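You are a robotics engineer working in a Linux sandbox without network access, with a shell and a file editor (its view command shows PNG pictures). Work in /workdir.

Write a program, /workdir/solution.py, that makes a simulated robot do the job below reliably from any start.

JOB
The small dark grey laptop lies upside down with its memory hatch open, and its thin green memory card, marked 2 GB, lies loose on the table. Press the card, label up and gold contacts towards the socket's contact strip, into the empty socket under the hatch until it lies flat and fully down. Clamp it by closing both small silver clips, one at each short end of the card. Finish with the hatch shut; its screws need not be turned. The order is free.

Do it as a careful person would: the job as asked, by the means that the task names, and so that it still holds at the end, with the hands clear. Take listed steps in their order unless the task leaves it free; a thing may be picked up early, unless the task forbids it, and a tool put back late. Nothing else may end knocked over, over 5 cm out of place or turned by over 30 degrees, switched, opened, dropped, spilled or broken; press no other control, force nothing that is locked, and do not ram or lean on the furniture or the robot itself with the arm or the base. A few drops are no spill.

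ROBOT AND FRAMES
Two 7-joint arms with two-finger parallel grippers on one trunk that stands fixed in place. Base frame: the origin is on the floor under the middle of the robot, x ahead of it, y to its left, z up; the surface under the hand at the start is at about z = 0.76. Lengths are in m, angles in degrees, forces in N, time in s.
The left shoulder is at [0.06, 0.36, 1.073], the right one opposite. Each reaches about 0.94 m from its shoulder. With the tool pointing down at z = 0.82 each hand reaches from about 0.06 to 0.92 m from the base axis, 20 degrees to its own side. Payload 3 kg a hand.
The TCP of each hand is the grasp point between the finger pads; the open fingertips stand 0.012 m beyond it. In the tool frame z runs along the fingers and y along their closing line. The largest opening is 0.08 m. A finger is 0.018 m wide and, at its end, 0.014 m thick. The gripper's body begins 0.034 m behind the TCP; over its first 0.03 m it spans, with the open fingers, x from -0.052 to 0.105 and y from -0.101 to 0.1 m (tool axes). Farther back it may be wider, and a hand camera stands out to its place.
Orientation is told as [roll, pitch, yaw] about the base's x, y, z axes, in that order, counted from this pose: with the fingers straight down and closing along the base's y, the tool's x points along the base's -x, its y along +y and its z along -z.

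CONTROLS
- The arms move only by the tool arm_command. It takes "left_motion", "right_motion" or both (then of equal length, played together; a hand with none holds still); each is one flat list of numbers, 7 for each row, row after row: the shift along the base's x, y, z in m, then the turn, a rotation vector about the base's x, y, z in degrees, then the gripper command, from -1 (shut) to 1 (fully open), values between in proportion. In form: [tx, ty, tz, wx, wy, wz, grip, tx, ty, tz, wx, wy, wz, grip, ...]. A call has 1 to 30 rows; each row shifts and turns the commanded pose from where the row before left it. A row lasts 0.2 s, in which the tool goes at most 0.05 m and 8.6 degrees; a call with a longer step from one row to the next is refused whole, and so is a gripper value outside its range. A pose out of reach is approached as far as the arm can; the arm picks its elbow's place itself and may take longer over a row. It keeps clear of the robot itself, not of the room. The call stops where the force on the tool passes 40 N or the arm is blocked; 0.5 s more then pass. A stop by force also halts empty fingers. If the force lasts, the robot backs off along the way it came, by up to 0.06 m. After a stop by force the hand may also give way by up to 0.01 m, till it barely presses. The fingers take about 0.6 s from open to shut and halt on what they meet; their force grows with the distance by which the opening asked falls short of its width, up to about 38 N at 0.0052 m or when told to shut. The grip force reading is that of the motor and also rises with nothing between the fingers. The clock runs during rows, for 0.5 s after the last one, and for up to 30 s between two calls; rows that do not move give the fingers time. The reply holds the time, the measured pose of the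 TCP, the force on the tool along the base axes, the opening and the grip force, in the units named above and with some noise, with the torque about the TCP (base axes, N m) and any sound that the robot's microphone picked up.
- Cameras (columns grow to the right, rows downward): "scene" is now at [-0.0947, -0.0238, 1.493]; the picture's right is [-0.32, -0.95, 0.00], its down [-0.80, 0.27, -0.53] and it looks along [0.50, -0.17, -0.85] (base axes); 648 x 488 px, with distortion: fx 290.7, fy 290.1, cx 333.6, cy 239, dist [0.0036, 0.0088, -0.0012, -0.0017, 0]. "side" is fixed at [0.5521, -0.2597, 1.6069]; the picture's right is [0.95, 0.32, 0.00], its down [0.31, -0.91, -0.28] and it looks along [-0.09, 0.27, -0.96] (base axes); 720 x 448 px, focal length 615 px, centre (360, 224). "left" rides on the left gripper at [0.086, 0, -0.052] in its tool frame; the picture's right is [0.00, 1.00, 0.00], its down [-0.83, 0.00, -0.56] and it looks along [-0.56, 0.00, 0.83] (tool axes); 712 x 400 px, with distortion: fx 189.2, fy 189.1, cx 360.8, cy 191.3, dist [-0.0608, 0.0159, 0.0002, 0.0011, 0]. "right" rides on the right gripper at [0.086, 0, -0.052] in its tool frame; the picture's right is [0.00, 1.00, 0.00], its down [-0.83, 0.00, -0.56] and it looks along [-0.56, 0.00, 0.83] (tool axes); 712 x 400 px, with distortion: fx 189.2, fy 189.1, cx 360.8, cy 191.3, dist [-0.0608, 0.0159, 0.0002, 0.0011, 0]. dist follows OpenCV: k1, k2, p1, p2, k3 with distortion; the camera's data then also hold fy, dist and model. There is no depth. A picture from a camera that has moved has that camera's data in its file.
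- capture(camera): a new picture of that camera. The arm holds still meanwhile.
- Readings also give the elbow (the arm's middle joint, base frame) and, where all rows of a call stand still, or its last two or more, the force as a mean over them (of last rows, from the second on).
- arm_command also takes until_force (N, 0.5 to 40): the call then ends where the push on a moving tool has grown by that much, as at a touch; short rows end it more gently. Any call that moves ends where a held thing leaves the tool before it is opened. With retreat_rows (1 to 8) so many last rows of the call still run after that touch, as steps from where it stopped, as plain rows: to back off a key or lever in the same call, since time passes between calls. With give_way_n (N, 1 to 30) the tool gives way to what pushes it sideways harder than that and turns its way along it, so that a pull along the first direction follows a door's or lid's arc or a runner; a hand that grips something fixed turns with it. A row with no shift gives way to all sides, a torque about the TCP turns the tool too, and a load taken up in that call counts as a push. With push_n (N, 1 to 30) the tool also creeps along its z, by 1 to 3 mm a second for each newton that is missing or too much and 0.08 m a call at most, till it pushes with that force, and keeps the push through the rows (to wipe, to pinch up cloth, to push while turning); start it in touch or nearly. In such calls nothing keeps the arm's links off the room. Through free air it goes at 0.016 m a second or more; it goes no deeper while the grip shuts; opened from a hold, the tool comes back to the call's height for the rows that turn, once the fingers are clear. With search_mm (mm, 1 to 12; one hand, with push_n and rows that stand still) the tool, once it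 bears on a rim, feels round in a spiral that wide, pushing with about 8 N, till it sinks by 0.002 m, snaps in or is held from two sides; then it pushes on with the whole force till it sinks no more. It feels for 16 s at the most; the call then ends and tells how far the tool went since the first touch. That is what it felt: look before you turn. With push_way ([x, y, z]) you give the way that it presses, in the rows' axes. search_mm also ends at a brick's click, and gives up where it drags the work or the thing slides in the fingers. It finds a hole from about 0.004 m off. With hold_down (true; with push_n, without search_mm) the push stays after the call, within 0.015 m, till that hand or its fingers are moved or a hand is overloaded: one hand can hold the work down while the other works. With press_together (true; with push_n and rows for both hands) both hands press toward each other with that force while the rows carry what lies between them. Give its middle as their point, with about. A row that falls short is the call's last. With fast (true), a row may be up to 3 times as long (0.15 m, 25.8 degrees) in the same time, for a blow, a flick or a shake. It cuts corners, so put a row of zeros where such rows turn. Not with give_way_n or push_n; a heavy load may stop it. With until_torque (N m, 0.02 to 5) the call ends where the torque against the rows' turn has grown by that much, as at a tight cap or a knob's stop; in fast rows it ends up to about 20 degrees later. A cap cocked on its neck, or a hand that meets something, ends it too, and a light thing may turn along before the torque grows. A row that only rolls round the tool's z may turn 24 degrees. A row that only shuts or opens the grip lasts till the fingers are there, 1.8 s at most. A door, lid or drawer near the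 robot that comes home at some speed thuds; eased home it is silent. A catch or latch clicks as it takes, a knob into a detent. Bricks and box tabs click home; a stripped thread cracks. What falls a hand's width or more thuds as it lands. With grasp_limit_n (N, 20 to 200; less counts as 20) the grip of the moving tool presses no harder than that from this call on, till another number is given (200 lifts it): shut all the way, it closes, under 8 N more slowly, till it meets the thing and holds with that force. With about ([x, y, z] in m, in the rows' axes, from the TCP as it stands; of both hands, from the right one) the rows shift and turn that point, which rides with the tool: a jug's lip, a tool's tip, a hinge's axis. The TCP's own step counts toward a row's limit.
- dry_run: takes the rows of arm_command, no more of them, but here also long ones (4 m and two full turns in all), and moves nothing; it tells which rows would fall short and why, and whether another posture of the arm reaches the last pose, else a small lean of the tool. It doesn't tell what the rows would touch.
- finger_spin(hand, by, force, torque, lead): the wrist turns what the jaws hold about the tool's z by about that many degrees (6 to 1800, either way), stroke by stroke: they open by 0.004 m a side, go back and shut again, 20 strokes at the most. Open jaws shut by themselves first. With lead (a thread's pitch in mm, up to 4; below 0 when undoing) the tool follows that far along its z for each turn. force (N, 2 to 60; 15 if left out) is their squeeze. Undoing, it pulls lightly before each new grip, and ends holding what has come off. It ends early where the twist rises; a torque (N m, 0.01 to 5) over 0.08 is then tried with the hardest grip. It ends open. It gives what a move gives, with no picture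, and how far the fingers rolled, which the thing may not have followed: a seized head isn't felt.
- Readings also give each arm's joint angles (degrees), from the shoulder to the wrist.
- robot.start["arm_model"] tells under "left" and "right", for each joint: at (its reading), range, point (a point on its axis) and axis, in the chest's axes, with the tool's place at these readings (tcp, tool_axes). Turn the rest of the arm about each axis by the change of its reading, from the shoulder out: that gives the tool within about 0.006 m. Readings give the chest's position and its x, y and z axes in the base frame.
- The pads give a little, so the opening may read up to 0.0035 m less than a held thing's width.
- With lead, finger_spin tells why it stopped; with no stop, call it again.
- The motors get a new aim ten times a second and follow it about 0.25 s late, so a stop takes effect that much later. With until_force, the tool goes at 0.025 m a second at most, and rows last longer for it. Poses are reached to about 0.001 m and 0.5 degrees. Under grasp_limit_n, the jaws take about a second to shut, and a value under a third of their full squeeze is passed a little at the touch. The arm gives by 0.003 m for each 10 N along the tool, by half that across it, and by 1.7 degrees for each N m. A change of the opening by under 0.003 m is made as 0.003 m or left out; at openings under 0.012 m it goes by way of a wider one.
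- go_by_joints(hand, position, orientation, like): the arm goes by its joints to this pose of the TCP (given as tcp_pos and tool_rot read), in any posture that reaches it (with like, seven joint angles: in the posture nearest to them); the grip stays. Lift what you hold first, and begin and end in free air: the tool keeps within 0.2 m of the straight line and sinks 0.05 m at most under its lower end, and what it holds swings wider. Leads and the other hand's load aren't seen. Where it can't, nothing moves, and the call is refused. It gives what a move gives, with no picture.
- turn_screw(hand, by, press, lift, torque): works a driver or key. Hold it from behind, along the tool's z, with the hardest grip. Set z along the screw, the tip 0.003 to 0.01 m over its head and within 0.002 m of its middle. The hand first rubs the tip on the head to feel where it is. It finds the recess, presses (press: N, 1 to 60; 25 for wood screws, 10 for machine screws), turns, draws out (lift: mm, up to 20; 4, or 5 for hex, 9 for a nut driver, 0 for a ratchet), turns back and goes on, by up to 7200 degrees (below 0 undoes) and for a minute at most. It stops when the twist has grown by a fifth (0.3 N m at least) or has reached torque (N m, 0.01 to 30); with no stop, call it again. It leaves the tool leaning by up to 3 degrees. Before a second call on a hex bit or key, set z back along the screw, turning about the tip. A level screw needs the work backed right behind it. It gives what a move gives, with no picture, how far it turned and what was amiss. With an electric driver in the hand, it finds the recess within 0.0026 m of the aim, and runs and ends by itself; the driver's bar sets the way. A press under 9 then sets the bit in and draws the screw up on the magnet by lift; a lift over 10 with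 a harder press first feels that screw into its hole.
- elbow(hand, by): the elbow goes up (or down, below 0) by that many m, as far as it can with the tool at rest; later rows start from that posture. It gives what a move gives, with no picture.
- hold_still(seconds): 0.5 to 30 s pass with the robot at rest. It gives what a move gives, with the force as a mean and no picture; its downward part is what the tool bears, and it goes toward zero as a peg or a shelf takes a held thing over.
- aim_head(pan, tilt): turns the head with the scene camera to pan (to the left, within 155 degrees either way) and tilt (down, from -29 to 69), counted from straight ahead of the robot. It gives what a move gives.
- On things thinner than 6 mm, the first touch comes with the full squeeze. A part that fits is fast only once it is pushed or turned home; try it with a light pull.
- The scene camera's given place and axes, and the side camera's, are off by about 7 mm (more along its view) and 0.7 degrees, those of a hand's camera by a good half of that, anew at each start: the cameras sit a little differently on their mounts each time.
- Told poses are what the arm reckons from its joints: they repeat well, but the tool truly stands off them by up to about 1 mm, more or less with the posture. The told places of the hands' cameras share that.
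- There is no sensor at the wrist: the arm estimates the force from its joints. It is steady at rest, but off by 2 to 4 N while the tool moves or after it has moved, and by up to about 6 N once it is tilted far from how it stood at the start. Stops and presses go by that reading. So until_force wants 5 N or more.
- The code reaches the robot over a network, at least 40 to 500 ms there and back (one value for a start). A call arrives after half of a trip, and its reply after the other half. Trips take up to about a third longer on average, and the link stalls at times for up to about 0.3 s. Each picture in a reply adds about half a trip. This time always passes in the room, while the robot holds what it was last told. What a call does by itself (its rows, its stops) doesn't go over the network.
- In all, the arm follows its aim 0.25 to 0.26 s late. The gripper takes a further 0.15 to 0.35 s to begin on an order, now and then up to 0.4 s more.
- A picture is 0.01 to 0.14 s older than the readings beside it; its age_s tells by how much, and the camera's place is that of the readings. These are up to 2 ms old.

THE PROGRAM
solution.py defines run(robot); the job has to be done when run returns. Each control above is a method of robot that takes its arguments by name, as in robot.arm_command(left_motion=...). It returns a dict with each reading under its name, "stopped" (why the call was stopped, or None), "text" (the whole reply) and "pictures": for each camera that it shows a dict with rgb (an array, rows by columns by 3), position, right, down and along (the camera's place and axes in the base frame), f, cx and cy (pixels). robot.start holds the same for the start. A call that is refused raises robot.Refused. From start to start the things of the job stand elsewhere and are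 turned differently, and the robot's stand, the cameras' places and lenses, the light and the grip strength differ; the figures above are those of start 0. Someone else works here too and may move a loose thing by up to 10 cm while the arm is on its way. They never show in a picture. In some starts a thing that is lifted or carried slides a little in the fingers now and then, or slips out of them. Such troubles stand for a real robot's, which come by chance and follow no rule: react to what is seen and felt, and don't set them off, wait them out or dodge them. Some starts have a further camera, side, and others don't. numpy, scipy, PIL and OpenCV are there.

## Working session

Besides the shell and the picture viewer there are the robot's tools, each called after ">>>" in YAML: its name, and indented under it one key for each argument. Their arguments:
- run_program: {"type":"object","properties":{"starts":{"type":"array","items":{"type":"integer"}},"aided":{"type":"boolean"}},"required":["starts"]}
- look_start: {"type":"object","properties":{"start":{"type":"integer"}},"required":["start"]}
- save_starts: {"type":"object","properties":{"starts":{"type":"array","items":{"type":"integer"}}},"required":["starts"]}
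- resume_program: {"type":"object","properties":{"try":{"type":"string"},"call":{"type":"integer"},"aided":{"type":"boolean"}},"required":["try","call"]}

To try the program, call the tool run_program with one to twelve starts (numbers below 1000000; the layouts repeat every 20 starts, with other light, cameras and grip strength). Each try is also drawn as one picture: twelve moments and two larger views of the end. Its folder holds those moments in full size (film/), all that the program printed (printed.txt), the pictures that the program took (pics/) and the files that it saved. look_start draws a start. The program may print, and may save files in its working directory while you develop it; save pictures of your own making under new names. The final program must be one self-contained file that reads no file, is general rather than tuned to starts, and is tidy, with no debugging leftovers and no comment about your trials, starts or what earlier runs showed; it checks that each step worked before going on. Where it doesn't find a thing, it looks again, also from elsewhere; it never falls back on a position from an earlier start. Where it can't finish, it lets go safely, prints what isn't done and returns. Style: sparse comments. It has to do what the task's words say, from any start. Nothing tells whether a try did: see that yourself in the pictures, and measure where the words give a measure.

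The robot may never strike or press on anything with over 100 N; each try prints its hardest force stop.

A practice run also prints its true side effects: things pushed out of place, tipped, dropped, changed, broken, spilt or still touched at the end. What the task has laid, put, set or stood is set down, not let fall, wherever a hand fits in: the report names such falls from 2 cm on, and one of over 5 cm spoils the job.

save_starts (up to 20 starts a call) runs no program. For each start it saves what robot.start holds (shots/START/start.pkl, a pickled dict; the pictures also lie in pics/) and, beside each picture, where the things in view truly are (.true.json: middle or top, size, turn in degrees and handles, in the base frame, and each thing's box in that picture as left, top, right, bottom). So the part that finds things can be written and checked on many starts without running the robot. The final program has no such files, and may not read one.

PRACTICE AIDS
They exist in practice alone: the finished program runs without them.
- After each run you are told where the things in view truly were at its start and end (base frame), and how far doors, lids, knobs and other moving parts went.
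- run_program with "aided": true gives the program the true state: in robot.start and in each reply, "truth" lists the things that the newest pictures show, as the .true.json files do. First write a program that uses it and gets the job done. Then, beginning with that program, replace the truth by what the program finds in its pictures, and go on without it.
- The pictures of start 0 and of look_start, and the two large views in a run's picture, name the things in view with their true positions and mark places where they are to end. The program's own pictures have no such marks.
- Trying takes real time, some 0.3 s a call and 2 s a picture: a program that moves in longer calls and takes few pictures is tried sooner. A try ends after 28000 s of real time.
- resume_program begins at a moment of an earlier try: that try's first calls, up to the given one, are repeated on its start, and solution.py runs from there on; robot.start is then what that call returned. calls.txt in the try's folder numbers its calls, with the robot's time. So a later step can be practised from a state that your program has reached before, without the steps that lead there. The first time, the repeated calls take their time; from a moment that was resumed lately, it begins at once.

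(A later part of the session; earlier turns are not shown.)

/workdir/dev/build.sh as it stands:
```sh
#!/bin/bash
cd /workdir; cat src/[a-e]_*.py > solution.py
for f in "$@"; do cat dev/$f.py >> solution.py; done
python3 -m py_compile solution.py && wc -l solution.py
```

>>> run_program:
  starts: [1010,1011,1012,1019]

```text
start 1010: the program ran to its end; ended at 201 s after 112 calls; force stops 0; side effects: none; picture: runs/048_start1010/film.png
truly, at the start (base frame, m): small laptop middle [0.57, 0.05, 0.773], turned 90.0 degrees; memory hatch middle [0.525, 0.05, 0.825], turned to 118.2 degrees (shut 0.0, open 120.0); kitchen scale middle [0.47, 0.33, 0.769], turned -90.0 degrees; kitchen scale tare button middle [0.384, 0.275, 0.779], slid to -0.0 (shut 0.0, open 0.002); pliers middle [0.797, -0.067, 0.768], turned 100.0 degrees; drinking glass middle [0.68, 0.51, 0.815], turned 90.0 degrees; spray bottle trigger middle [0.998, -0.181, 0.985], turned to -0.0 degrees (shut 0.0, open 20.0); memory module middle [0.41, 0.1, 0.762], turned 90.0 degrees; water beaker middle [0.81, 0.52, 0.825], turned 90.0 degrees; spray bottle middle [0.98, -0.15, 0.895], turned 120.0 degrees
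truly, at the end (base frame, m): small laptop middle [0.57, 0.049, 0.773], turned 90.0 degrees; memory hatch middle [0.588, 0.049, 0.788], turned to 1.1 degrees (shut 0.0, open 120.0); left hatch screw middle [0.617, 0.009, 0.791], turned to 0.0 degrees (shut 0.0, open 1440.0); memory module middle [0.58, 0.049, 0.782], turned 89.0 degrees; right hatch screw middle [0.617, 0.089, 0.791], turned to 0.0 degrees (shut 0.0, open 1440.0); pliers middle [0.797, -0.067, 0.768], turned 100.0 degrees; kitchen scale tare button middle [0.384, 0.275, 0.779], slid to -0.0 (shut 0.0, open 0.002); kitchen scale middle [0.47, 0.33, 0.769], turned -90.0 degrees
truly, parts that move: memory hatch turns from 0 (shut) to 120 (open) degrees: 118.2 at the start, 1.1 to 119 on the way, 1.1 at the end; kitchen scale tare button slides from 0 (shut) to 2 (open) mm: -0 at the start, -0 to -0 on the way, -0 at the end; spray bottle trigger turns from 0 (shut) to 20 (open) degrees: -0 at the start, -0 to -0 on the way, -0 at the end; left memory clip turns from 0 (shut) to 65 (open) degrees: 65 at the start, -0 to 65 on the way, -0 at the end; right memory clip turns from 0 (shut) to 65 (open) degrees: 65 at the start, -0 to 65 on the way, -0 at the end; left hatch screw turns from 0 (shut) to 1440 (open) degrees: -0 at the start, -0 to -0 on the way, 0 at the end; right hatch screw turns from 0 (shut) to 1440 (open) degrees: -0 at the start, -0 to -0 on the way, 0 at the end

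start 1011: the program ran to its end; ended at 218 s after 109 calls; force stops 0; side effects: none; picture: runs/048_start1011/film.png
truly, at the start (base frame, m): small laptop middle [0.47, -0.05, 0.773], turned 90.0 degrees; right memory clip middle [0.472, -0.01, 0.782], turned to 65.0 degrees (shut 0.0, open 65.0); memory hatch middle [0.425, -0.05, 0.825], turned to 118.2 degrees (shut 0.0, open 120.0); kitchen scale middle [0.37, 0.23, 0.769], turned -90.0 degrees; kitchen scale tare button middle [0.284, 0.175, 0.779], slid to -0.0 (shut 0.0, open 0.002); memory module middle [0.31, 0.0, 0.762], turned 90.0 degrees; spray bottle trigger middle [0.898, -0.282, 0.985], turned to -0.0 degrees (shut 0.0, open 20.0); pliers middle [0.697, -0.168, 0.768], turned 100.0 degrees; drinking glass middle [0.58, 0.41, 0.815], turned 90.0 degrees; spray bottle middle [0.88, -0.25, 0.895], turned 120.0 degrees; microfibre cloth middle [0.799, 0.151, 0.763], its own corners [[0.976, -0.007, 0.763], [0.955, 0.316, 0.764], [0.633, 0.302, 0.763], [0.653, -0.02, 0.765]], 100% lying open; water beaker middle [0.71, 0.42, 0.825], turned 90.0 degrees
truly, at the end (base frame, m): small laptop middle [0.47, -0.051, 0.773], turned 90.0 degrees; memory hatch middle [0.488, -0.051, 0.788], turned to 1.1 degrees (shut 0.0, open 120.0); memory module middle [0.48, -0.051, 0.782], turned 90.0 degrees; drinking glass middle [0.58, 0.41, 0.815], turned 90.0 degrees; pliers middle [0.697, -0.168, 0.768], turned 100.0 degrees; kitchen scale middle [0.37, 0.23, 0.769], turned -90.0 degrees; parts bin middle [0.55, 0.63, 0.797], turned 160.0 degrees; microfibre cloth middle [0.799, 0.151, 0.763], its own corners [[0.976, -0.007, 0.763], [0.955, 0.316, 0.764], [0.633, 0.302, 0.763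], [0.653, -0.02, 0.765]], 100% lying open; kitchen scale tare button middle [0.284, 0.175, 0.779], slid to -0.0 (shut 0.0, open 0.002); water beaker middle [0.71, 0.42, 0.825], turned 90.0 degrees
truly, parts that move: right memory clip turns from 0 (shut) to 65 (open) degrees: 65 at the start, -0 to 65 on the way, -0 at the end; memory hatch turns from 0 (shut) to 120 (open) degrees: 118.2 at the start, 1.1 to 119.1 on the way, 1.1 at the end; kitchen scale tare button slides from 0 (shut) to 2 (open) mm: -0 at the start, -0 to -0 on the way, -0 at the end; spray bottle trigger turns from 0 (shut) to 20 (open) degrees: -0 at the start, -0 to -0 on the way, -0 at the end; left memory clip turns from 0 (shut) to 65 (open) degrees: 65 at the start, -0 to 65 on the way, -0 at the end; left hatch screw turns from 0 (shut) to 1440 (open) degrees: -0 at the start, -0 to -0 on the way, 0 at the end; right hatch screw turns from 0 (shut) to 1440 (open) degrees: -0 at the start, -0 to -0 on the way, 0 at the end

start 1012: the program ran to its end; ended at 198 s after 108 calls; force stops 0; side effects: none; picture: runs/048_start1012/film.png
truly, at the start (base frame, m): small laptop middle [0.47, -0.1, 0.773], turned 90.0 degrees; memory hatch middle [0.425, -0.1, 0.825], turned to 118.2 degrees (shut 0.0, open 120.0); drinking glass middle [0.58, 0.36, 0.815], turned 90.0 degrees; pliers middle [0.697, -0.218, 0.768], turned 100.0 degrees; kitchen scale middle [0.37, 0.18, 0.769], turned -90.0 degrees; spray bottle trigger middle [0.898, -0.332, 0.985], turned to -0.0 degrees (shut 0.0, open 20.0); water beaker middle [0.71, 0.37, 0.825], turned 90.0 degrees; microfibre cloth middle [0.799, 0.101, 0.763], its own corners [[0.976, -0.057, 0.763], [0.955, 0.266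, 0.764], [0.633, 0.252, 0.763], [0.653, -0.07, 0.765]], 100% lying open; kitchen scale tare button middle [0.284, 0.125, 0.779], slid to -0.0 (shut 0.0, open 0.002); spray bottle middle [0.88, -0.3, 0.895], turned 120.0 degrees
truly, at the end (base frame, m): small laptop middle [0.471, -0.101, 0.773], turned 90.0 degrees; memory hatch middle [0.489, -0.101, 0.788], turned to 1.1 degrees (shut 0.0, open 120.0); memory module middle [0.481, -0.101, 0.782], turned 90.0 degrees; drinking glass middle [0.58, 0.36, 0.815], turned 90.0 degrees; kitchen scale middle [0.37, 0.18, 0.769], turned -90.0 degrees; parts bin middle [0.55, 0.58, 0.797], turned 160.0 degrees; kitchen scale tare button middle [0.284, 0.125, 0.779], slid to -0.0 (shut 0.0, open 0.002); pliers middle [0.697, -0.218, 0.768], turned 100.0 degrees; microfibre cloth middle [0.799, 0.101, 0.763], its own corners [[0.976, -0.057, 0.763], [0.955, 0.266, 0.764], [0.633, 0.252, 0.763], [0.653, -0.07, 0.765]], 100% lying open; water beaker middle [0.71, 0.37, 0.825], turned 90.0 degrees
truly, parts that move: memory hatch turns from 0 (shut) to 120 (open) degrees: 118.2 at the start, 1.1 to 119 on the way, 1.1 at the end; spray bottle trigger turns from 0 (shut) to 20 (open) degrees: -0 at the start, -0 to -0 on the way, -0 at the end; kitchen scale tare button slides from 0 (shut) to 2 (open) mm: -0 at the start, -0 to -0 on the way, -0 at the end; left memory clip turns from 0 (shut) to 65 (open) degrees: 65 at the start, -0 to 65 on the way, -0 at the end; right memory clip turns from 0 (shut) to 65 (open) degrees: 65 at the start, -0 to 65 on the way, -0 at the end; right hatch screw turns from 0 (shut) to 1440 (open) degrees: -0 at the start, -0 to -0 on the way, 0 at the end; left hatch screw turns from 0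 (shut) to 1440 (open) degrees: -0 at the start, -0 to -0 on the way, 0 at the end

start 1019: the program ran to its end; ended at 241 s after 109 calls; force stops 0; side effects: none; picture: runs/048_start1019/film.png
truly, at the start (base frame, m): small laptop middle [0.62, 0.1, 0.773], turned 90.0 degrees; memory hatch middle [0.575, 0.1, 0.825], turned to 118.2 degrees (shut 0.0, open 120.0); kitchen scale tare button middle [0.434, 0.325, 0.779], slid to -0.0 (shut 0.0, open 0.002); kitchen scale middle [0.52, 0.38, 0.769], turned -90.0 degrees; memory module middle [0.46, 0.15, 0.762], turned 90.0 degrees; pliers middle [0.847, -0.017, 0.768], turned 100.0 degrees; spray bottle trigger middle [1.048, -0.131, 0.985], turned to -0.0 degrees (shut 0.0, open 20.0); spray bottle middle [1.03, -0.1, 0.895], turned 120.0 degrees
truly, at the end (base frame, m): small laptop middle [0.62, 0.1, 0.773], turned 90.0 degrees; memory hatch middle [0.638, 0.1, 0.788], turned to 1.1 degrees (shut 0.0, open 120.0); left hatch screw middle [0.667, 0.06, 0.791], turned to 0.0 degrees (shut 0.0, open 1440.0); memory module middle [0.63, 0.1, 0.782], turned 90.0 degrees; right hatch screw middle [0.667, 0.14, 0.791], turned to -0.0 degrees (shut 0.0, open 1440.0); pliers middle [0.847, -0.017, 0.768], turned 100.0 degrees; kitchen scale tare button middle [0.434, 0.325, 0.779], slid to -0.0 (shut 0.0, open 0.002)
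truly, parts that move: memory hatch turns from 0 (shut) to 120 (open) degrees: 118.2 at the start, 1.1 to 119.1 on the way, 1.1 at the end; kitchen scale tare button slides from 0 (shut) to 2 (open) mm: -0 at the start, -0 to -0 on the way, -0 at the end; spray bottle trigger turns from 0 (shut) to 20 (open) degrees: -0 at the start, -0 to -0 on the way, -0 at the end; left memory clip turns from 0 (shut) to 65 (open) degrees: 65 at the start, -0 to 65 on the way, -0 at the end; right memory clip turns from 0 (shut) to 65 (open) degrees: 65 at the start, -0 to 65 on the way, 0 at the end; right hatch screw turns from 0 (shut) to 1440 (open) degrees: -0 at the start, -0 to -0 on the way, -0 at the end; left hatch screw turns from 0 (shut) to 1440 (open) degrees: -0 at the start, -0 to -0 on the way, 0 at the end
```

```bash
cd /workdir && python3 dev/sum.py 048 | sed 's/  */ /g'; grep -h "calibrate .*touch" runs/048_start*/verbose.txt | sed 's/  */ /g' | cut -c1-110; dev/build.sh && cp solution.py dev/final.py && md5sum solution.py && tail -14 solution.py
```

```text
048_start1010 Tl picks [(-168, 50)] held [(7.7, -0.8, 0.0), (9.1, -1.2, -1.9)] insp 4 [-0.9 0. -0.6 -1. -2.1 0.9] minsh 0.75 0.75 F11 Scc [29.88] 
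048_start1011 Tr picks [(-170, 50)] held [(9.0, -0.4, -0.0), (9.1, -0.3, -1.9)] insp 4 [-0.5 0.7 0.3 -0.4 1. -0.7] minsh 0.79 0.81 F10 Scc [29.77] 
048_start1012 Tr picks [(-167, 51)] held [(7.3, -0.5, -0.0), (7.5, -0.8, -1.0)] insp 4 [-0.3 0.8 -0.1 -0.1 -0.7 -0.4] minsh 0.82 0.93 F8 Scc [29.87] 
048_start1019 Tl picks [(-169, 50)] held [(8.6, -0.4, -0.0), (8.4, -0.6, -0.9)] insp 4 [-0.7 0.3 -0.1 -0.7 -1. -0.2] minsh 0.80 0.88 F8 Scc [29.87] 
 t51.5 calibrate [68.45 -0.97 26.17 0.06 0.2 0.1 ] F [ 0.4 -0.8 -0.5] w80.0 stopped in row 20 (left hand): tou
 t53.4 calibrate [68.76 -0.47 26.27 0.06 0.2 0.1 ] F [-0.1 0.6 -1.4] w80.0 stopped in row 6 (left hand): touch
 t54.2 calibrate [67.41 0.1 27.28 0.16 0.1 0. ] F [ 0. -1.2 0.4] w80.1 stopped in row 18 (right hand): touch
 t56.1 calibrate [67.41 0.2 27.28 0.16 0.1 0. ] F [ 0. -1. 0.6] w80.1 stopped in row 5 (right hand): touch
 t51.0 calibrate [67.61 0. 26.63 0.05 0.1 -0. ] F [ 0.9 1.3 -0.2] w80.0 stopped in row 20 (right hand): touch
 t52.8 calibrate [67.61 0.1 26.63 0.05 0.1 -0. ] F [ 1.5 0.5 -0.3] w80.0 stopped in row 5 (right hand): touch
 t63.2 calibrate [67.89 0.04 26.85 0.09 0.1 -0. ] F [-0.1 -0.2 -0.1] w79.9 stopped in row 19 (left hand): touc
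 t65.5 calibrate [68.09 -0.06 26.85 0.09 0.1 -0. ] F [ 0. -0.5 -0.1] w79.9 stopped in row 7 (left hand): touch
737 solution.py
38b78fb69f62f9b15a9bab220d72e51b  solution.py
        except (Failed, self.robot.Refused) as why:
            print("The hand could not draw back:", why)


def run(robot):
    job = Job(robot)
    steps = {"seat the card": job.seat_card, "close the clips": job.close_clips, "shut the hatch": job.shut_hatch}
    try:
        for name in list(steps):
            job.insist(steps[name])
            del steps[name]
    except (Failed, robot.Refused) as why:
        print(f"Not done: {', '.join(steps)} ({why}).")
    job.withdraw()
```

>>> run_program:
  starts: [2010,2011,2012,2013,2014,2015,2016,2017,2018,2019]

```text
start 2010: the program ran to its end; ended at 186 s after 109 calls; force stops 0; side effects: none; picture: runs/049_start2010/film.png
truly, at the start (base frame, m): small laptop middle [0.57, 0.05, 0.773], turned 90.0 degrees; memory hatch middle [0.525, 0.05, 0.825], turned to 118.2 degrees (shut 0.0, open 120.0); kitchen scale middle [0.47, 0.33, 0.769], turned -90.0 degrees; drinking glass middle [0.68, 0.51, 0.815], turned 90.0 degrees; kitchen scale tare button middle [0.384, 0.275, 0.779], slid to -0.0 (shut 0.0, open 0.002); water beaker middle [0.81, 0.52, 0.825], turned 90.0 degrees; pliers middle [0.797, -0.067, 0.768], turned 100.0 degrees; memory module middle [0.41, 0.1, 0.762], turned 90.0 degrees
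truly, at the end (base frame, m): small laptop middle [0.57, 0.049, 0.773], turned 90.0 degrees; memory hatch middle [0.588, 0.049, 0.788], turned to 1.1 degrees (shut 0.0, open 120.0); left hatch screw middle [0.617, 0.009, 0.791], turned to 0.0 degrees (shut 0.0, open 1440.0); memory module middle [0.58, 0.049, 0.782], turned 90.0 degrees; right hatch screw middle [0.617, 0.089, 0.791], turned to 0.0 degrees (shut 0.0, open 1440.0); pliers middle [0.797, -0.067, 0.768], turned 100.0 degrees; kitchen scale tare button middle [0.384, 0.275, 0.779], slid to -0.0 (shut 0.0, open 0.002); kitchen scale middle [0.47, 0.33, 0.769], turned -90.0 degrees
truly, parts that move: memory hatch turns from 0 (shut) to 120 (open) degrees: 118.2 at the start, 1.1 to 118.9 on the way, 1.1 at the end; kitchen scale tare button slides from 0 (shut) to 2 (open) mm: -0 at the start, -0 to -0 on the way, -0 at the end; left memory clip turns from 0 (shut) to 65 (open) degrees: 65 at the start, 0 to 65 on the way, -0 at the end; right memory clip turns from 0 (shut) to 65 (open) degrees: 65 at the start, -0 to 65 on the way, -0 at the end; left hatch screw turns from 0 (shut) to 1440 (open) degrees: -0 at the start, -0 to -0 on the way, 0 at the end; spray bottle trigger turns from 0 (shut) to 20 (open) degrees: -0 at the start, -0 to -0 on the way, -0 at the end; right hatch screw turns from 0 (shut) to 1440 (open) degrees: -0 at the start, -0 to -0 on the way, 0 at the end

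start 2011: the program ran to its end; ended at 205 s after 108 calls; force stops 0; side effects: none; picture: runs/049_start2011/film.png
truly, at the start (base frame, m): small laptop middle [0.47, -0.05, 0.773], turned 90.0 degrees; right memory clip middle [0.472, -0.01, 0.782], turned to 65.0 degrees (shut 0.0, open 65.0); memory hatch middle [0.425, -0.05, 0.825], turned to 118.2 degrees (shut 0.0, open 120.0); spray bottle trigger middle [0.898, -0.281, 0.985], turned to -0.0 degrees (shut 0.0, open 20.0); pliers middle [0.697, -0.167, 0.768], turned 100.0 degrees; spray bottle middle [0.88, -0.25, 0.895], turned 120.0 degrees; drinking glass middle [0.58, 0.41, 0.815], turned 90.0 degrees; microfibre cloth middle [0.799, 0.151, 0.763], its own corners [[0.976, -0.006, 0.763], [0.955, 0.317, 0.764], [0.632, 0.302, 0.763], [0.653, -0.02, 0.765]], 100% lying open; water beaker middle [0.71, 0.42, 0.825], turned 90.0 degrees; kitchen scale middle [0.37, 0.23, 0.769], turned -90.0 degrees; kitchen scale tare button middle [0.284, 0.175, 0.779], slid to -0.0 (shut 0.0, open 0.002)
truly, at the end (base frame, m): small laptop middle [0.47, -0.051, 0.773], turned 90.0 degrees; memory hatch middle [0.488, -0.051, 0.788], turned to 1.1 degrees (shut 0.0, open 120.0); memory module middle [0.48, -0.051, 0.782], turned 90.0 degrees; drinking glass middle [0.58, 0.41, 0.815], turned 90.0 degrees; pliers middle [0.697, -0.167, 0.768], turned 100.0 degrees; kitchen scale middle [0.37, 0.23, 0.769], turned -90.0 degrees; parts bin middle [0.55, 0.63, 0.797], turned 160.0 degrees; microfibre cloth middle [0.799, 0.151, 0.763], its own corners [[0.976, -0.006, 0.763], [0.955, 0.317, 0.764], [0.632, 0.302, 0.763], [0.653, -0.02, 0.765]], 100% lying open; kitchen scale tare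 button middle [0.284, 0.175, 0.779], slid to -0.0 (shut 0.0, open 0.002); water beaker middle [0.71, 0.42, 0.825], turned 90.0 degrees
truly, parts that move: right memory clip turns from 0 (shut) to 65 (open) degrees: 65 at the start, -0 to 65 on the way, -0 at the end; memory hatch turns from 0 (shut) to 120 (open) degrees: 118.2 at the start, 1.1 to 118.9 on the way, 1.1 at the end; spray bottle trigger turns from 0 (shut) to 20 (open) degrees: -0 at the start, -0 to -0 on the way, -0 at the end; kitchen scale tare button slides from 0 (shut) to 2 (open) mm: -0 at the start, -0 to -0 on the way, -0 at the end; left memory clip turns from 0 (shut) to 65 (open) degrees: 65 at the start, -0 to 65 on the way, -0 at the end; left hatch screw turns from 0 (shut) to 1440 (open) degrees: -0 at the start, -0 to -0 on the way, 0 at the end; right hatch screw turns from 0 (shut) to 1440 (open) degrees: -0 at the start, -0 to -0 on the way, 0 at the end

start 2012: the program ran to its end; ended at 191 s after 108 calls; force stops 0; side effects: none; picture: runs/049_start2012/film.png
truly, at the start (base frame, m): small laptop middle [0.47, -0.1, 0.773], turned 90.0 degrees; left memory clip middle [0.472, -0.14, 0.782], turned to 65.0 degrees (shut 0.0, open 65.0); right memory clip middle [0.472, -0.06, 0.782], turned to 65.0 degrees (shut 0.0, open 65.0); memory hatch middle [0.425, -0.1, 0.825], turned to 118.2 degrees (shut 0.0, open 120.0); water beaker middle [0.71, 0.37, 0.825], turned 90.0 degrees; microfibre cloth middle [0.799, 0.101, 0.763], its own corners [[0.976, -0.057, 0.763], [0.955, 0.266, 0.764], [0.633, 0.252, 0.763], [0.653, -0.07, 0.765]], 100% lying open; drinking glass middle [0.58, 0.36, 0.815], turned 90.0 degrees; pliers middle [0.697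, -0.218, 0.768], turned 100.0 degrees; spray bottle trigger middle [0.898, -0.332, 0.985], turned to -0.0 degrees (shut 0.0, open 20.0); kitchen scale middle [0.37, 0.18, 0.769], turned -90.0 degrees; spray bottle middle [0.88, -0.3, 0.895], turned 120.0 degrees; memory module middle [0.31, -0.05, 0.762], turned 90.0 degrees
truly, at the end (base frame, m): small laptop middle [0.47, -0.101, 0.773], turned 90.0 degrees; memory hatch middle [0.488, -0.101, 0.788], turned to 1.1 degrees (shut 0.0, open 120.0); memory module middle [0.48, -0.101, 0.782], turned 90.0 degrees; drinking glass middle [0.58, 0.36, 0.815], turned 90.0 degrees; kitchen scale middle [0.37, 0.18, 0.769], turned -90.0 degrees; parts bin middle [0.55, 0.58, 0.797], turned 160.0 degrees; kitchen scale tare button middle [0.284, 0.125, 0.779], slid to -0.0 (shut 0.0, open 0.002); microfibre cloth middle [0.799, 0.101, 0.763], its own corners [[0.976, -0.057, 0.763], [0.955, 0.266, 0.764], [0.633, 0.252, 0.763], [0.653, -0.07, 0.765]], 100% lying open; pliers middle [0.697, -0.218, 0.768], turned 100.0 degrees; water beaker middle [0.71, 0.37, 0.825], turned 90.0 degrees
truly, parts that move: left memory clip turns from 0 (shut) to 65 (open) degrees: 65 at the start, -0 to 65 on the way, -0 at the end; right memory clip turns from 0 (shut) to 65 (open) degrees: 65 at the start, -0 to 65 on the way, -0 at the end; memory hatch turns from 0 (shut) to 120 (open) degrees: 118.2 at the start, 1.1 to 118.9 on the way, 1.1 at the end; spray bottle trigger turns from 0 (shut) to 20 (open) degrees: -0 at the start, -0 to -0 on the way, -0 at the end; kitchen scale tare button slides from 0 (shut) to 2 (open) mm: -0 at the start, -0 to -0 on the way, -0 at the end; right hatch screw turns from 0 (shut) to 1440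 (open) degrees: -0 at the start, -0 to -0 on the way, 0 at the end; left hatch screw turns from 0 (shut) to 1440 (open) degrees: 0 at the start, 0 to 0 on the way, 0 at the end

start 2013: the program ran to its end; ended at 188 s after 110 calls; force stops 0; side effects: none; picture: runs/049_start2013/film.png
truly, at the start (base frame, m): small laptop middle [0.47, 0.05, 0.773], turned 90.0 degrees; left memory clip middle [0.472, 0.01, 0.782], turned to 65.0 degrees (shut 0.0, open 65.0); memory hatch middle [0.425, 0.05, 0.825], turned to 118.2 degrees (shut 0.0, open 120.0); kitchen scale middle [0.37, 0.33, 0.769], turned -90.0 degrees; kitchen scale tare button middle [0.284, 0.275, 0.779], slid to -0.0 (shut 0.0, open 0.002); pliers middle [0.697, -0.068, 0.768], turned 100.0 degrees; memory module middle [0.31, 0.1, 0.762], turned 90.0 degrees; drinking glass middle [0.58, 0.51, 0.815], turned 90.0 degrees; microfibre cloth middle [0.799, 0.251, 0.763], its own corners [[0.976, 0.093, 0.763], [0.955, 0.416, 0.764], [0.633, 0.402, 0.763], [0.653, 0.08, 0.765]], 100% lying open; water beaker middle [0.71, 0.52, 0.825], turned 90.0 degrees; spray bottle middle [0.88, -0.15, 0.895], turned 120.0 degrees
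truly, at the end (base frame, m): small laptop middle [0.47, 0.049, 0.773], turned 90.0 degrees; left memory clip middle [0.472, 0.013, 0.784], turned to -0.0 degrees (shut 0.0, open 65.0); memory hatch middle [0.488, 0.049, 0.788], turned to 1.1 degrees (shut 0.0, open 120.0); left hatch screw middle [0.517, 0.009, 0.791], turned to 0.0 degrees (shut 0.0, open 1440.0); right hatch screw middle [0.517, 0.089, 0.791], turned to 0.0 degrees (shut 0.0, open 1440.0); memory module middle [0.48, 0.049, 0.782], turned 90.0 degrees; pliers middle [0.697, -0.068, 0.768], turned 100.0 degrees; spray bottle trigger middle [0.898, -0.182, 0.985], turned to -0.0 degrees (shut 0.0, open 20.0); spray bottle middle [0.88, -0.15, 0.895], turned 120.0 degrees; microfibre cloth middle [0.799, 0.251, 0.763], its own corners [[0.976, 0.093, 0.763], [0.955, 0.416, 0.764], [0.633, 0.402, 0.763], [0.653, 0.08, 0.765]], 100% lying open
truly, parts that move: left memory clip turns from 0 (shut) to 65 (open) degrees: 65 at the start, -0 to 65 on the way, -0 at the end; memory hatch turns from 0 (shut) to 120 (open) degrees: 118.2 at the start, 1.1 to 119 on the way, 1.1 at the end; kitchen scale tare button slides from 0 (shut) to 2 (open) mm: -0 at the start, -0 to -0 on the way, -0 at the end; right memory clip turns from 0 (shut) to 65 (open) degrees: 65 at the start, -0 to 65 on the way, -0 at the end; left hatch screw turns from 0 (shut) to 1440 (open) degrees: -0 at the start, -0 to -0 on the way, 0 at the end; right hatch screw turns from 0 (shut) to 1440 (open) degrees: -0 at the start, -0 to -0 on the way, 0 at the end; spray bottle trigger turns from 0 (shut) to 20 (open) degrees: -0 at the start, -0 to -0 on the way, -0 at the end

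start 2014: the program ran to its end; ended at 184 s after 108 calls; force stops 0; side effects: none; picture: runs/049_start2014/film.png
truly, at the start (base frame, m): small laptop middle [0.47, 0.05, 0.773], turned 90.0 degrees; left memory clip middle [0.472, 0.01, 0.782], turned to 65.0 degrees (shut 0.0, open 65.0); right memory clip middle [0.472, 0.09, 0.782], turned to 65.0 degrees (shut 0.0, open 65.0); memory hatch middle [0.425, 0.05, 0.825], turned to 118.2 degrees (shut 0.0, open 120.0); drinking glass middle [0.58, 0.51, 0.815], turned 90.0 degrees; kitchen scale middle [0.37, 0.33, 0.769], turned -90.0 degrees; water beaker middle [0.71, 0.52, 0.825], turned 90.0 degrees; microfibre cloth middle [0.799, 0.251, 0.763], its own corners [[0.976, 0.093, 0.763], [0.955, 0.416, 0.764], [0.633, 0.402, 0.763], [0.653, 0.08, 0.765]], 100% lying open; pliers middle [0.697, -0.068, 0.768], turned 100.0 degrees; kitchen scale tare button middle [0.284, 0.275, 0.779], slid to -0.0 (shut 0.0, open 0.002); spray bottle trigger middle [0.898, -0.182, 0.985], turned to -0.0 degrees (shut 0.0, open 20.0); memory module middle [0.31, 0.1, 0.762], turned 90.0 degrees; spray bottle middle [0.88, -0.15, 0.895], turned 120.0 degrees
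truly, at the end (base frame, m): small laptop middle [0.47, 0.049, 0.773], turned 90.0 degrees; memory hatch middle [0.488, 0.049, 0.788], turned to 1.1 degrees (shut 0.0, open 120.0); left hatch screw middle [0.517, 0.009, 0.791], turned to 0.0 degrees (shut 0.0, open 1440.0); right hatch screw middle [0.517, 0.089, 0.791], turned to 0.0 degrees (shut 0.0, open 1440.0); memory module middle [0.48, 0.049, 0.782], turned 89.0 degrees; pliers middle [0.697, -0.068, 0.768], turned 100.0 degrees; spray bottle trigger middle [0.898, -0.182, 0.985], turned to -0.0 degrees (shut 0.0, open 20.0); spray bottle middle [0.88, -0.15, 0.895], turned 120.0 degrees; microfibre cloth middle [0.799, 0.251, 0.763], its own corners [[0.976, 0.093, 0.763], [0.955, 0.416, 0.764], [0.633, 0.402, 0.763], [0.653, 0.08, 0.765]], 100% lying open
truly, parts that move: left memory clip turns from 0 (shut) to 65 (open) degrees: 65 at the start, -0 to 65 on the way, -0 at the end; right memory clip turns from 0 (shut) to 65 (open) degrees: 65 at the start, -0 to 65 on the way, 0 at the end; memory hatch turns from 0 (shut) to 120 (open) degrees: 118.2 at the start, 1.1 to 119.1 on the way, 1.1 at the end; kitchen scale tare button slides from 0 (shut) to 2 (open) mm: -0 at the start, -0 to -0 on the way, -0 at the end; spray bottle trigger turns from 0 (shut) to 20 (open) degrees: -0 at the start, -0 to -0 on the way, -0 at the end; right hatch screw turns from 0 (shut) to 1440 (open) degrees: -0 at the start, -0 to -0 on the way, 0 at the end; left hatch screw turns from 0 (shut) to 1440 (open) degrees: -0 at the start, -0 to -0 on the way, 0 at the end

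start 2015: the program ran to its end; ended at 197 s after 109 calls; force stops 0; side effects: none; picture: runs/049_start2015/film.png
truly, at the start (base frame, m): small laptop middle [0.47, 0.05, 0.773], turned 90.0 degrees; left memory clip middle [0.472, 0.011, 0.782], turned to 65.0 degrees (shut 0.0, open 65.0); right memory clip middle [0.472, 0.09, 0.782], turned to 65.0 degrees (shut 0.0, open 65.0); memory hatch middle [0.425, 0.05, 0.825], turned to 118.2 degrees (shut 0.0, open 120.0); pliers middle [0.697, -0.067, 0.768], turned 100.0 degrees; drinking glass middle [0.58, 0.51, 0.815], turned 90.0 degrees; water beaker middle [0.71, 0.52, 0.825], turned 90.0 degrees; spray bottle trigger middle [0.898, -0.181, 0.985], turned to -0.0 degrees (shut 0.0, open 20.0); microfibre cloth middle [0.799, 0.251, 0.763], its own corners [[0.976, 0.094, 0.763], [0.955, 0.417, 0.764], [0.632, 0.402, 0.763], [0.653, 0.08, 0.765]], 100% lying open; kitchen scale middle [0.37, 0.33, 0.769], turned -90.0 degrees; spray bottle middle [0.88, -0.15, 0.895], turned 120.0 degrees; kitchen scale tare button middle [0.284, 0.275, 0.779], slid to -0.0 (shut 0.0, open 0.002); memory module middle [0.31, 0.1, 0.762], turned 90.0 degrees
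truly, at the end (base frame, m): small laptop middle [0.47, 0.049, 0.773], turned 90.0 degrees; memory hatch middle [0.488, 0.049, 0.788], turned to 1.1 degrees (shut 0.0, open 120.0); left hatch screw middle [0.517, 0.009, 0.791], turned to 0.0 degrees (shut 0.0, open 1440.0); right hatch screw middle [0.517, 0.089, 0.791], turned to 0.0 degrees (shut 0.0, open 1440.0); memory module middle [0.48, 0.049, 0.782], turned 90.0 degrees; pliers middle [0.697, -0.067, 0.768], turned 100.0 degrees; spray bottle trigger middle [0.898, -0.181, 0.985], turned to -0.0 degrees (shut 0.0, open 20.0); spray bottle middle [0.88, -0.15, 0.895], turned 120.0 degrees; microfibre cloth middle [0.799, 0.251, 0.763], its own corners [[0.976, 0.094, 0.763], [0.955, 0.417, 0.764], [0.632, 0.402, 0.763], [0.653, 0.08, 0.765]], 100% lying open
truly, parts that move: left memory clip turns from 0 (shut) to 65 (open) degrees: 65 at the start, -0 to 65 on the way, -0 at the end; right memory clip turns from 0 (shut) to 65 (open) degrees: 65 at the start, -0 to 65 on the way, 0 at the end; memory hatch turns from 0 (shut) to 120 (open) degrees: 118.2 at the start, 1.1 to 119 on the way, 1.1 at the end; spray bottle trigger turns from 0 (shut) to 20 (open) degrees: -0 at the start, -0 to -0 on the way, -0 at the end; kitchen scale tare button slides from 0 (shut) to 2 (open) mm: -0 at the start, -0 to -0 on the way, -0 at the end; left hatch screw turns from 0 (shut) to 1440 (open) degrees: -0 at the start, -0 to -0 on the way, 0 at the end; right hatch screw turns from 0 (shut) to 1440 (open) degrees: -0 at the start, -0 to -0 on the way, 0 at the end

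start 2016: the program ran to its end; ended at 208 s after 109 calls; force stops 0; side effects: none; picture: runs/049_start2016/film.png
truly, at the start (base frame, m): small laptop middle [0.57, 0.1, 0.773], turned 90.0 degrees; memory hatch middle [0.525, 0.1, 0.825], turned to 118.2 degrees (shut 0.0, open 120.0); kitchen scale middle [0.47, 0.38, 0.769], turned -90.0 degrees; kitchen scale tare button middle [0.384, 0.325, 0.779], slid to -0.0 (shut 0.0, open 0.002); memory module middle [0.41, 0.15, 0.762], turned 90.0 degrees; pliers middle [0.797, -0.017, 0.768], turned 100.0 degrees; spray bottle trigger middle [0.998, -0.131, 0.985], turned to -0.0 degrees (shut 0.0, open 20.0); drinking glass middle [0.68, 0.56, 0.815], turned 90.0 degrees; spray bottle middle [0.98, -0.1, 0.895], turned 120.0 degrees
truly, at the end (base frame, m): small laptop middle [0.571, 0.099, 0.773], turned 90.0 degrees; memory hatch middle [0.588, 0.099, 0.788], turned to 1.1 degrees (shut 0.0, open 120.0); left hatch screw middle [0.617, 0.059, 0.791], turned to 0.0 degrees (shut 0.0, open 1440.0); memory module middle [0.581, 0.099, 0.782], turned 89.0 degrees; right hatch screw middle [0.617, 0.139, 0.791], turned to 0.0 degrees (shut 0.0, open 1440.0); pliers middle [0.797, -0.017, 0.768], turned 100.0 degrees; kitchen scale tare button middle [0.384, 0.325, 0.779], slid to -0.0 (shut 0.0, open 0.002)
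truly, parts that move: memory hatch turns from 0 (shut) to 120 (open) degrees: 118.2 at the start, 1.1 to 119.2 on the way, 1.1 at the end; kitchen scale tare button slides from 0 (shut) to 2 (open) mm: -0 at the start, -0 to -0 on the way, -0 at the end; spray bottle trigger turns from 0 (shut) to 20 (open) degrees: -0 at the start, -0 to -0 on the way, -0 at the end; left memory clip turns from 0 (shut) to 65 (open) degrees: 65 at the start, -0 to 65 on the way, -0 at the end; right memory clip turns from 0 (shut) to 65 (open) degrees: 65 at the start, -0 to 65 on the way, -0 at the end; left hatch screw turns from 0 (shut) to 1440 (open) degrees: -0 at the start, -0 to -0 on the way, 0 at the end; right hatch screw turns from 0 (shut) to 1440 (open) degrees: 0 at the start, 0 to 0 on the way, 0 at the end

start 2017: the program ran to its end; ended at 233 s after 117 calls; force stops 0; side effects: none; picture: runs/049_start2017/film.png
truly, at the start (base frame, m): small laptop middle [0.52, 0.0, 0.773], turned 90.0 degrees; memory hatch middle [0.475, 0.0, 0.825], turned to 118.2 degrees (shut 0.0, open 120.0); kitchen scale middle [0.42, 0.28, 0.769], turned -90.0 degrees; kitchen scale tare button middle [0.334, 0.225, 0.779], slid to -0.0 (shut 0.0, open 0.002); pliers middle [0.747, -0.118, 0.768], turned 100.0 degrees; memory module middle [0.36, 0.05, 0.762], turned 90.0 degrees; spray bottle trigger middle [0.948, -0.232, 0.985], turned to -0.0 degrees (shut 0.0, open 20.0); drinking glass middle [0.63, 0.46, 0.815], turned 90.0 degrees; spray bottle middle [0.93, -0.2, 0.895], turned 120.0 degrees; water beaker middle [0.76, 0.47, 0.825], turned 90.0 degrees; microfibre cloth middle [0.849, 0.201, 0.763], its own corners [[1.026, 0.043, 0.763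], [1.005, 0.366, 0.764], [0.683, 0.352, 0.763], [0.703, 0.03, 0.765]], 100% lying open
truly, at the end (base frame, m): small laptop middle [0.524, 0.0, 0.773], turned 90.0 degrees; memory hatch middle [0.542, 0.0, 0.788], turned to 1.1 degrees (shut 0.0, open 120.0); memory module middle [0.534, 0.0, 0.782], turned 90.0 degrees; pliers middle [0.747, -0.118, 0.768], turned 100.0 degrees; drinking glass middle [0.63, 0.46, 0.815], turned 90.0 degrees; kitchen scale middle [0.42, 0.28, 0.769], turned -90.0 degrees; kitchen scale tare button middle [0.334, 0.225, 0.779], slid to -0.0 (shut 0.0, open 0.002); parts bin middle [0.6, 0.68, 0.797], turned 160.0 degrees; water beaker middle [0.76, 0.47, 0.825], turned 90.0 degrees
truly, parts that move: memory hatch turns from 0 (shut) to 120 (open) degrees: 118.2 at the start, 1.1 to 119.1 on the way, 1.1 at the end; kitchen scale tare button slides from 0 (shut) to 2 (open) mm: -0 at the start, -0 to -0 on the way, -0 at the end; spray bottle trigger turns from 0 (shut) to 20 (open) degrees: -0 at the start, -0 to -0 on the way, -0 at the end; left memory clip turns from 0 (shut) to 65 (open) degrees: 65 at the start, -0 to 65 on the way, -0 at the end; right memory clip turns from 0 (shut) to 65 (open) degrees: 65 at the start, -0 to 65 on the way, -0 at the end; left hatch screw turns from 0 (shut) to 1440 (open) degrees: -0 at the start, -0 to -0 on the way, 0 at the end; right hatch screw turns from 0 (shut) to 1440 (open) degrees: -0 at the start, -0 to -0 on the way, 0 at the end

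start 2018: the program ran to its end; ended at 215 s after 105 calls; force stops 0; side effects: none; picture: runs/049_start2018/film.png
truly, at the start (base frame, m): small laptop middle [0.47, 0.05, 0.773], turned 90.0 degrees; left memory clip middle [0.472, 0.011, 0.782], turned to 65.0 degrees (shut 0.0, open 65.0); right memory clip middle [0.472, 0.09, 0.782], turned to 65.0 degrees (shut 0.0, open 65.0); memory hatch middle [0.425, 0.05, 0.825], turned to 118.2 degrees (shut 0.0, open 120.0); kitchen scale middle [0.37, 0.33, 0.769], turned -90.0 degrees; spray bottle trigger middle [0.898, -0.181, 0.985], turned to -0.0 degrees (shut 0.0, open 20.0); kitchen scale tare button middle [0.284, 0.275, 0.779], slid to -0.0 (shut 0.0, open 0.002); drinking glass middle [0.58, 0.51, 0.815], turned 90.0 degrees; pliers middle [0.697, -0.067, 0.768], turned 100.0 degrees; spray bottle middle [0.88, -0.15, 0.895], turned 120.0 degrees; memory module middle [0.31, 0.1, 0.762], turned 90.0 degrees; water beaker middle [0.71, 0.52, 0.825], turned 90.0 degrees; microfibre cloth middle [0.799, 0.251, 0.763], its own corners [[0.976, 0.094, 0.763], [0.955, 0.417, 0.764], [0.632, 0.402, 0.763], [0.653, 0.08, 0.765]], 100% lying open
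truly, at the end (base frame, m): small laptop middle [0.47, 0.049, 0.773], turned 90.0 degrees; memory hatch middle [0.488, 0.049, 0.788], turned to 1.1 degrees (shut 0.0, open 120.0); left hatch screw middle [0.517, 0.009, 0.791], turned to 0.0 degrees (shut 0.0, open 1440.0); right hatch screw middle [0.517, 0.089, 0.791], turned to 0.0 degrees (shut 0.0, open 1440.0); memory module middle [0.48, 0.049, 0.782], turned 89.0 degrees; pliers middle [0.697, -0.067, 0.768], turned 100.0 degrees; spray bottle trigger middle [0.898, -0.181, 0.985], turned to -0.0 degrees (shut 0.0, open 20.0); spray bottle middle [0.88, -0.15, 0.895], turned 120.0 degrees; microfibre cloth middle [0.799, 0.251, 0.763], its own corners [[0.976, 0.094, 0.763], [0.955, 0.417, 0.764], [0.632, 0.402, 0.763], [0.653, 0.08, 0.765]], 100% lying open
truly, parts that move: left memory clip turns from 0 (shut) to 65 (open) degrees: 65 at the start, -0 to 65 on the way, -0 at the end; right memory clip turns from 0 (shut) to 65 (open) degrees: 65 at the start, -0 to 65 on the way, -0 at the end; memory hatch turns from 0 (shut) to 120 (open) degrees: 118.2 at the start, 1.1 to 118.7 on the way, 1.1 at the end; spray bottle trigger turns from 0 (shut) to 20 (open) degrees: -0 at the start, -0 to -0 on the way, -0 at the end; kitchen scale tare button slides from 0 (shut) to 2 (open) mm: -0 at the start, -0 to -0 on the way, -0 at the end; left hatch screw turns from 0 (shut) to 1440 (open) degrees: -0 at the start, -0 to -0 on the way, 0 at the end; right hatch screw turns from 0 (shut) to 1440 (open) degrees: -0 at the start, -0 to -0 on the way, 0 at the end

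start 2019: the program ran to its end; ended at 246 s after 128 calls; force stops 0; side effects: none; picture: runs/049_start2019/film.png
truly, at the start (base frame, m): small laptop middle [0.62, 0.1, 0.773], turned 90.0 degrees; left memory clip middle [0.622, 0.06, 0.782], turned to 65.0 degrees (shut 0.0, open 65.0); right memory clip middle [0.622, 0.14, 0.782], turned to 65.0 degrees (shut 0.0, open 65.0); memory hatch middle [0.575, 0.1, 0.825], turned to 118.2 degrees (shut 0.0, open 120.0); kitchen scale tare button middle [0.434, 0.325, 0.779], slid to -0.0 (shut 0.0, open 0.002); kitchen scale middle [0.52, 0.38, 0.769], turned -90.0 degrees; memory module middle [0.46, 0.15, 0.762], turned 90.0 degrees; pliers middle [0.847, -0.018, 0.768], turned 100.0 degrees
truly, at the end (base frame, m): small laptop middle [0.623, 0.098, 0.773], turned 90.0 degrees; left memory clip middle [0.625, 0.063, 0.784], turned to -0.0 degrees (shut 0.0, open 65.0); right memory clip middle [0.625, 0.134, 0.784], turned to -0.0 degrees (shut 0.0, open 65.0); memory hatch middle [0.641, 0.098, 0.788], turned to 1.1 degrees (shut 0.0, open 120.0); left hatch screw middle [0.67, 0.059, 0.791], turned to 0.0 degrees (shut 0.0, open 1440.0); memory module middle [0.633, 0.098, 0.782], turned 90.0 degrees; right hatch screw middle [0.67, 0.139, 0.791], turned to 0.0 degrees (shut 0.0, open 1440.0); pliers middle [0.847, -0.018, 0.768], turned 100.0 degrees; kitchen scale tare button middle [0.434, 0.325, 0.779], slid to -0.0 (shut 0.0, open 0.002)
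truly, parts that move: left memory clip turns from 0 (shut) to 65 (open) degrees: 65 at the start, -0 to 65 on the way, -0 at the end; right memory clip turns from 0 (shut) to 65 (open) degrees: 65 at the start, -0 to 65 on the way, -0 at the end; memory hatch turns from 0 (shut) to 120 (open) degrees: 118.2 at the start, 1.1 to 119.9 on the way, 1.1 at the end; kitchen scale tare button slides from 0 (shut) to 2 (open) mm: -0 at the start, -0 to -0 on the way, -0 at the end; left hatch screw turns from 0 (shut) to 1440 (open) degrees: -0 at the start, -0 to -0 on the way, 0 at the end; right hatch screw turns from 0 (shut) to 1440 (open) degrees: -0 at the start, -0 to -0 on the way, 0 at the end
```

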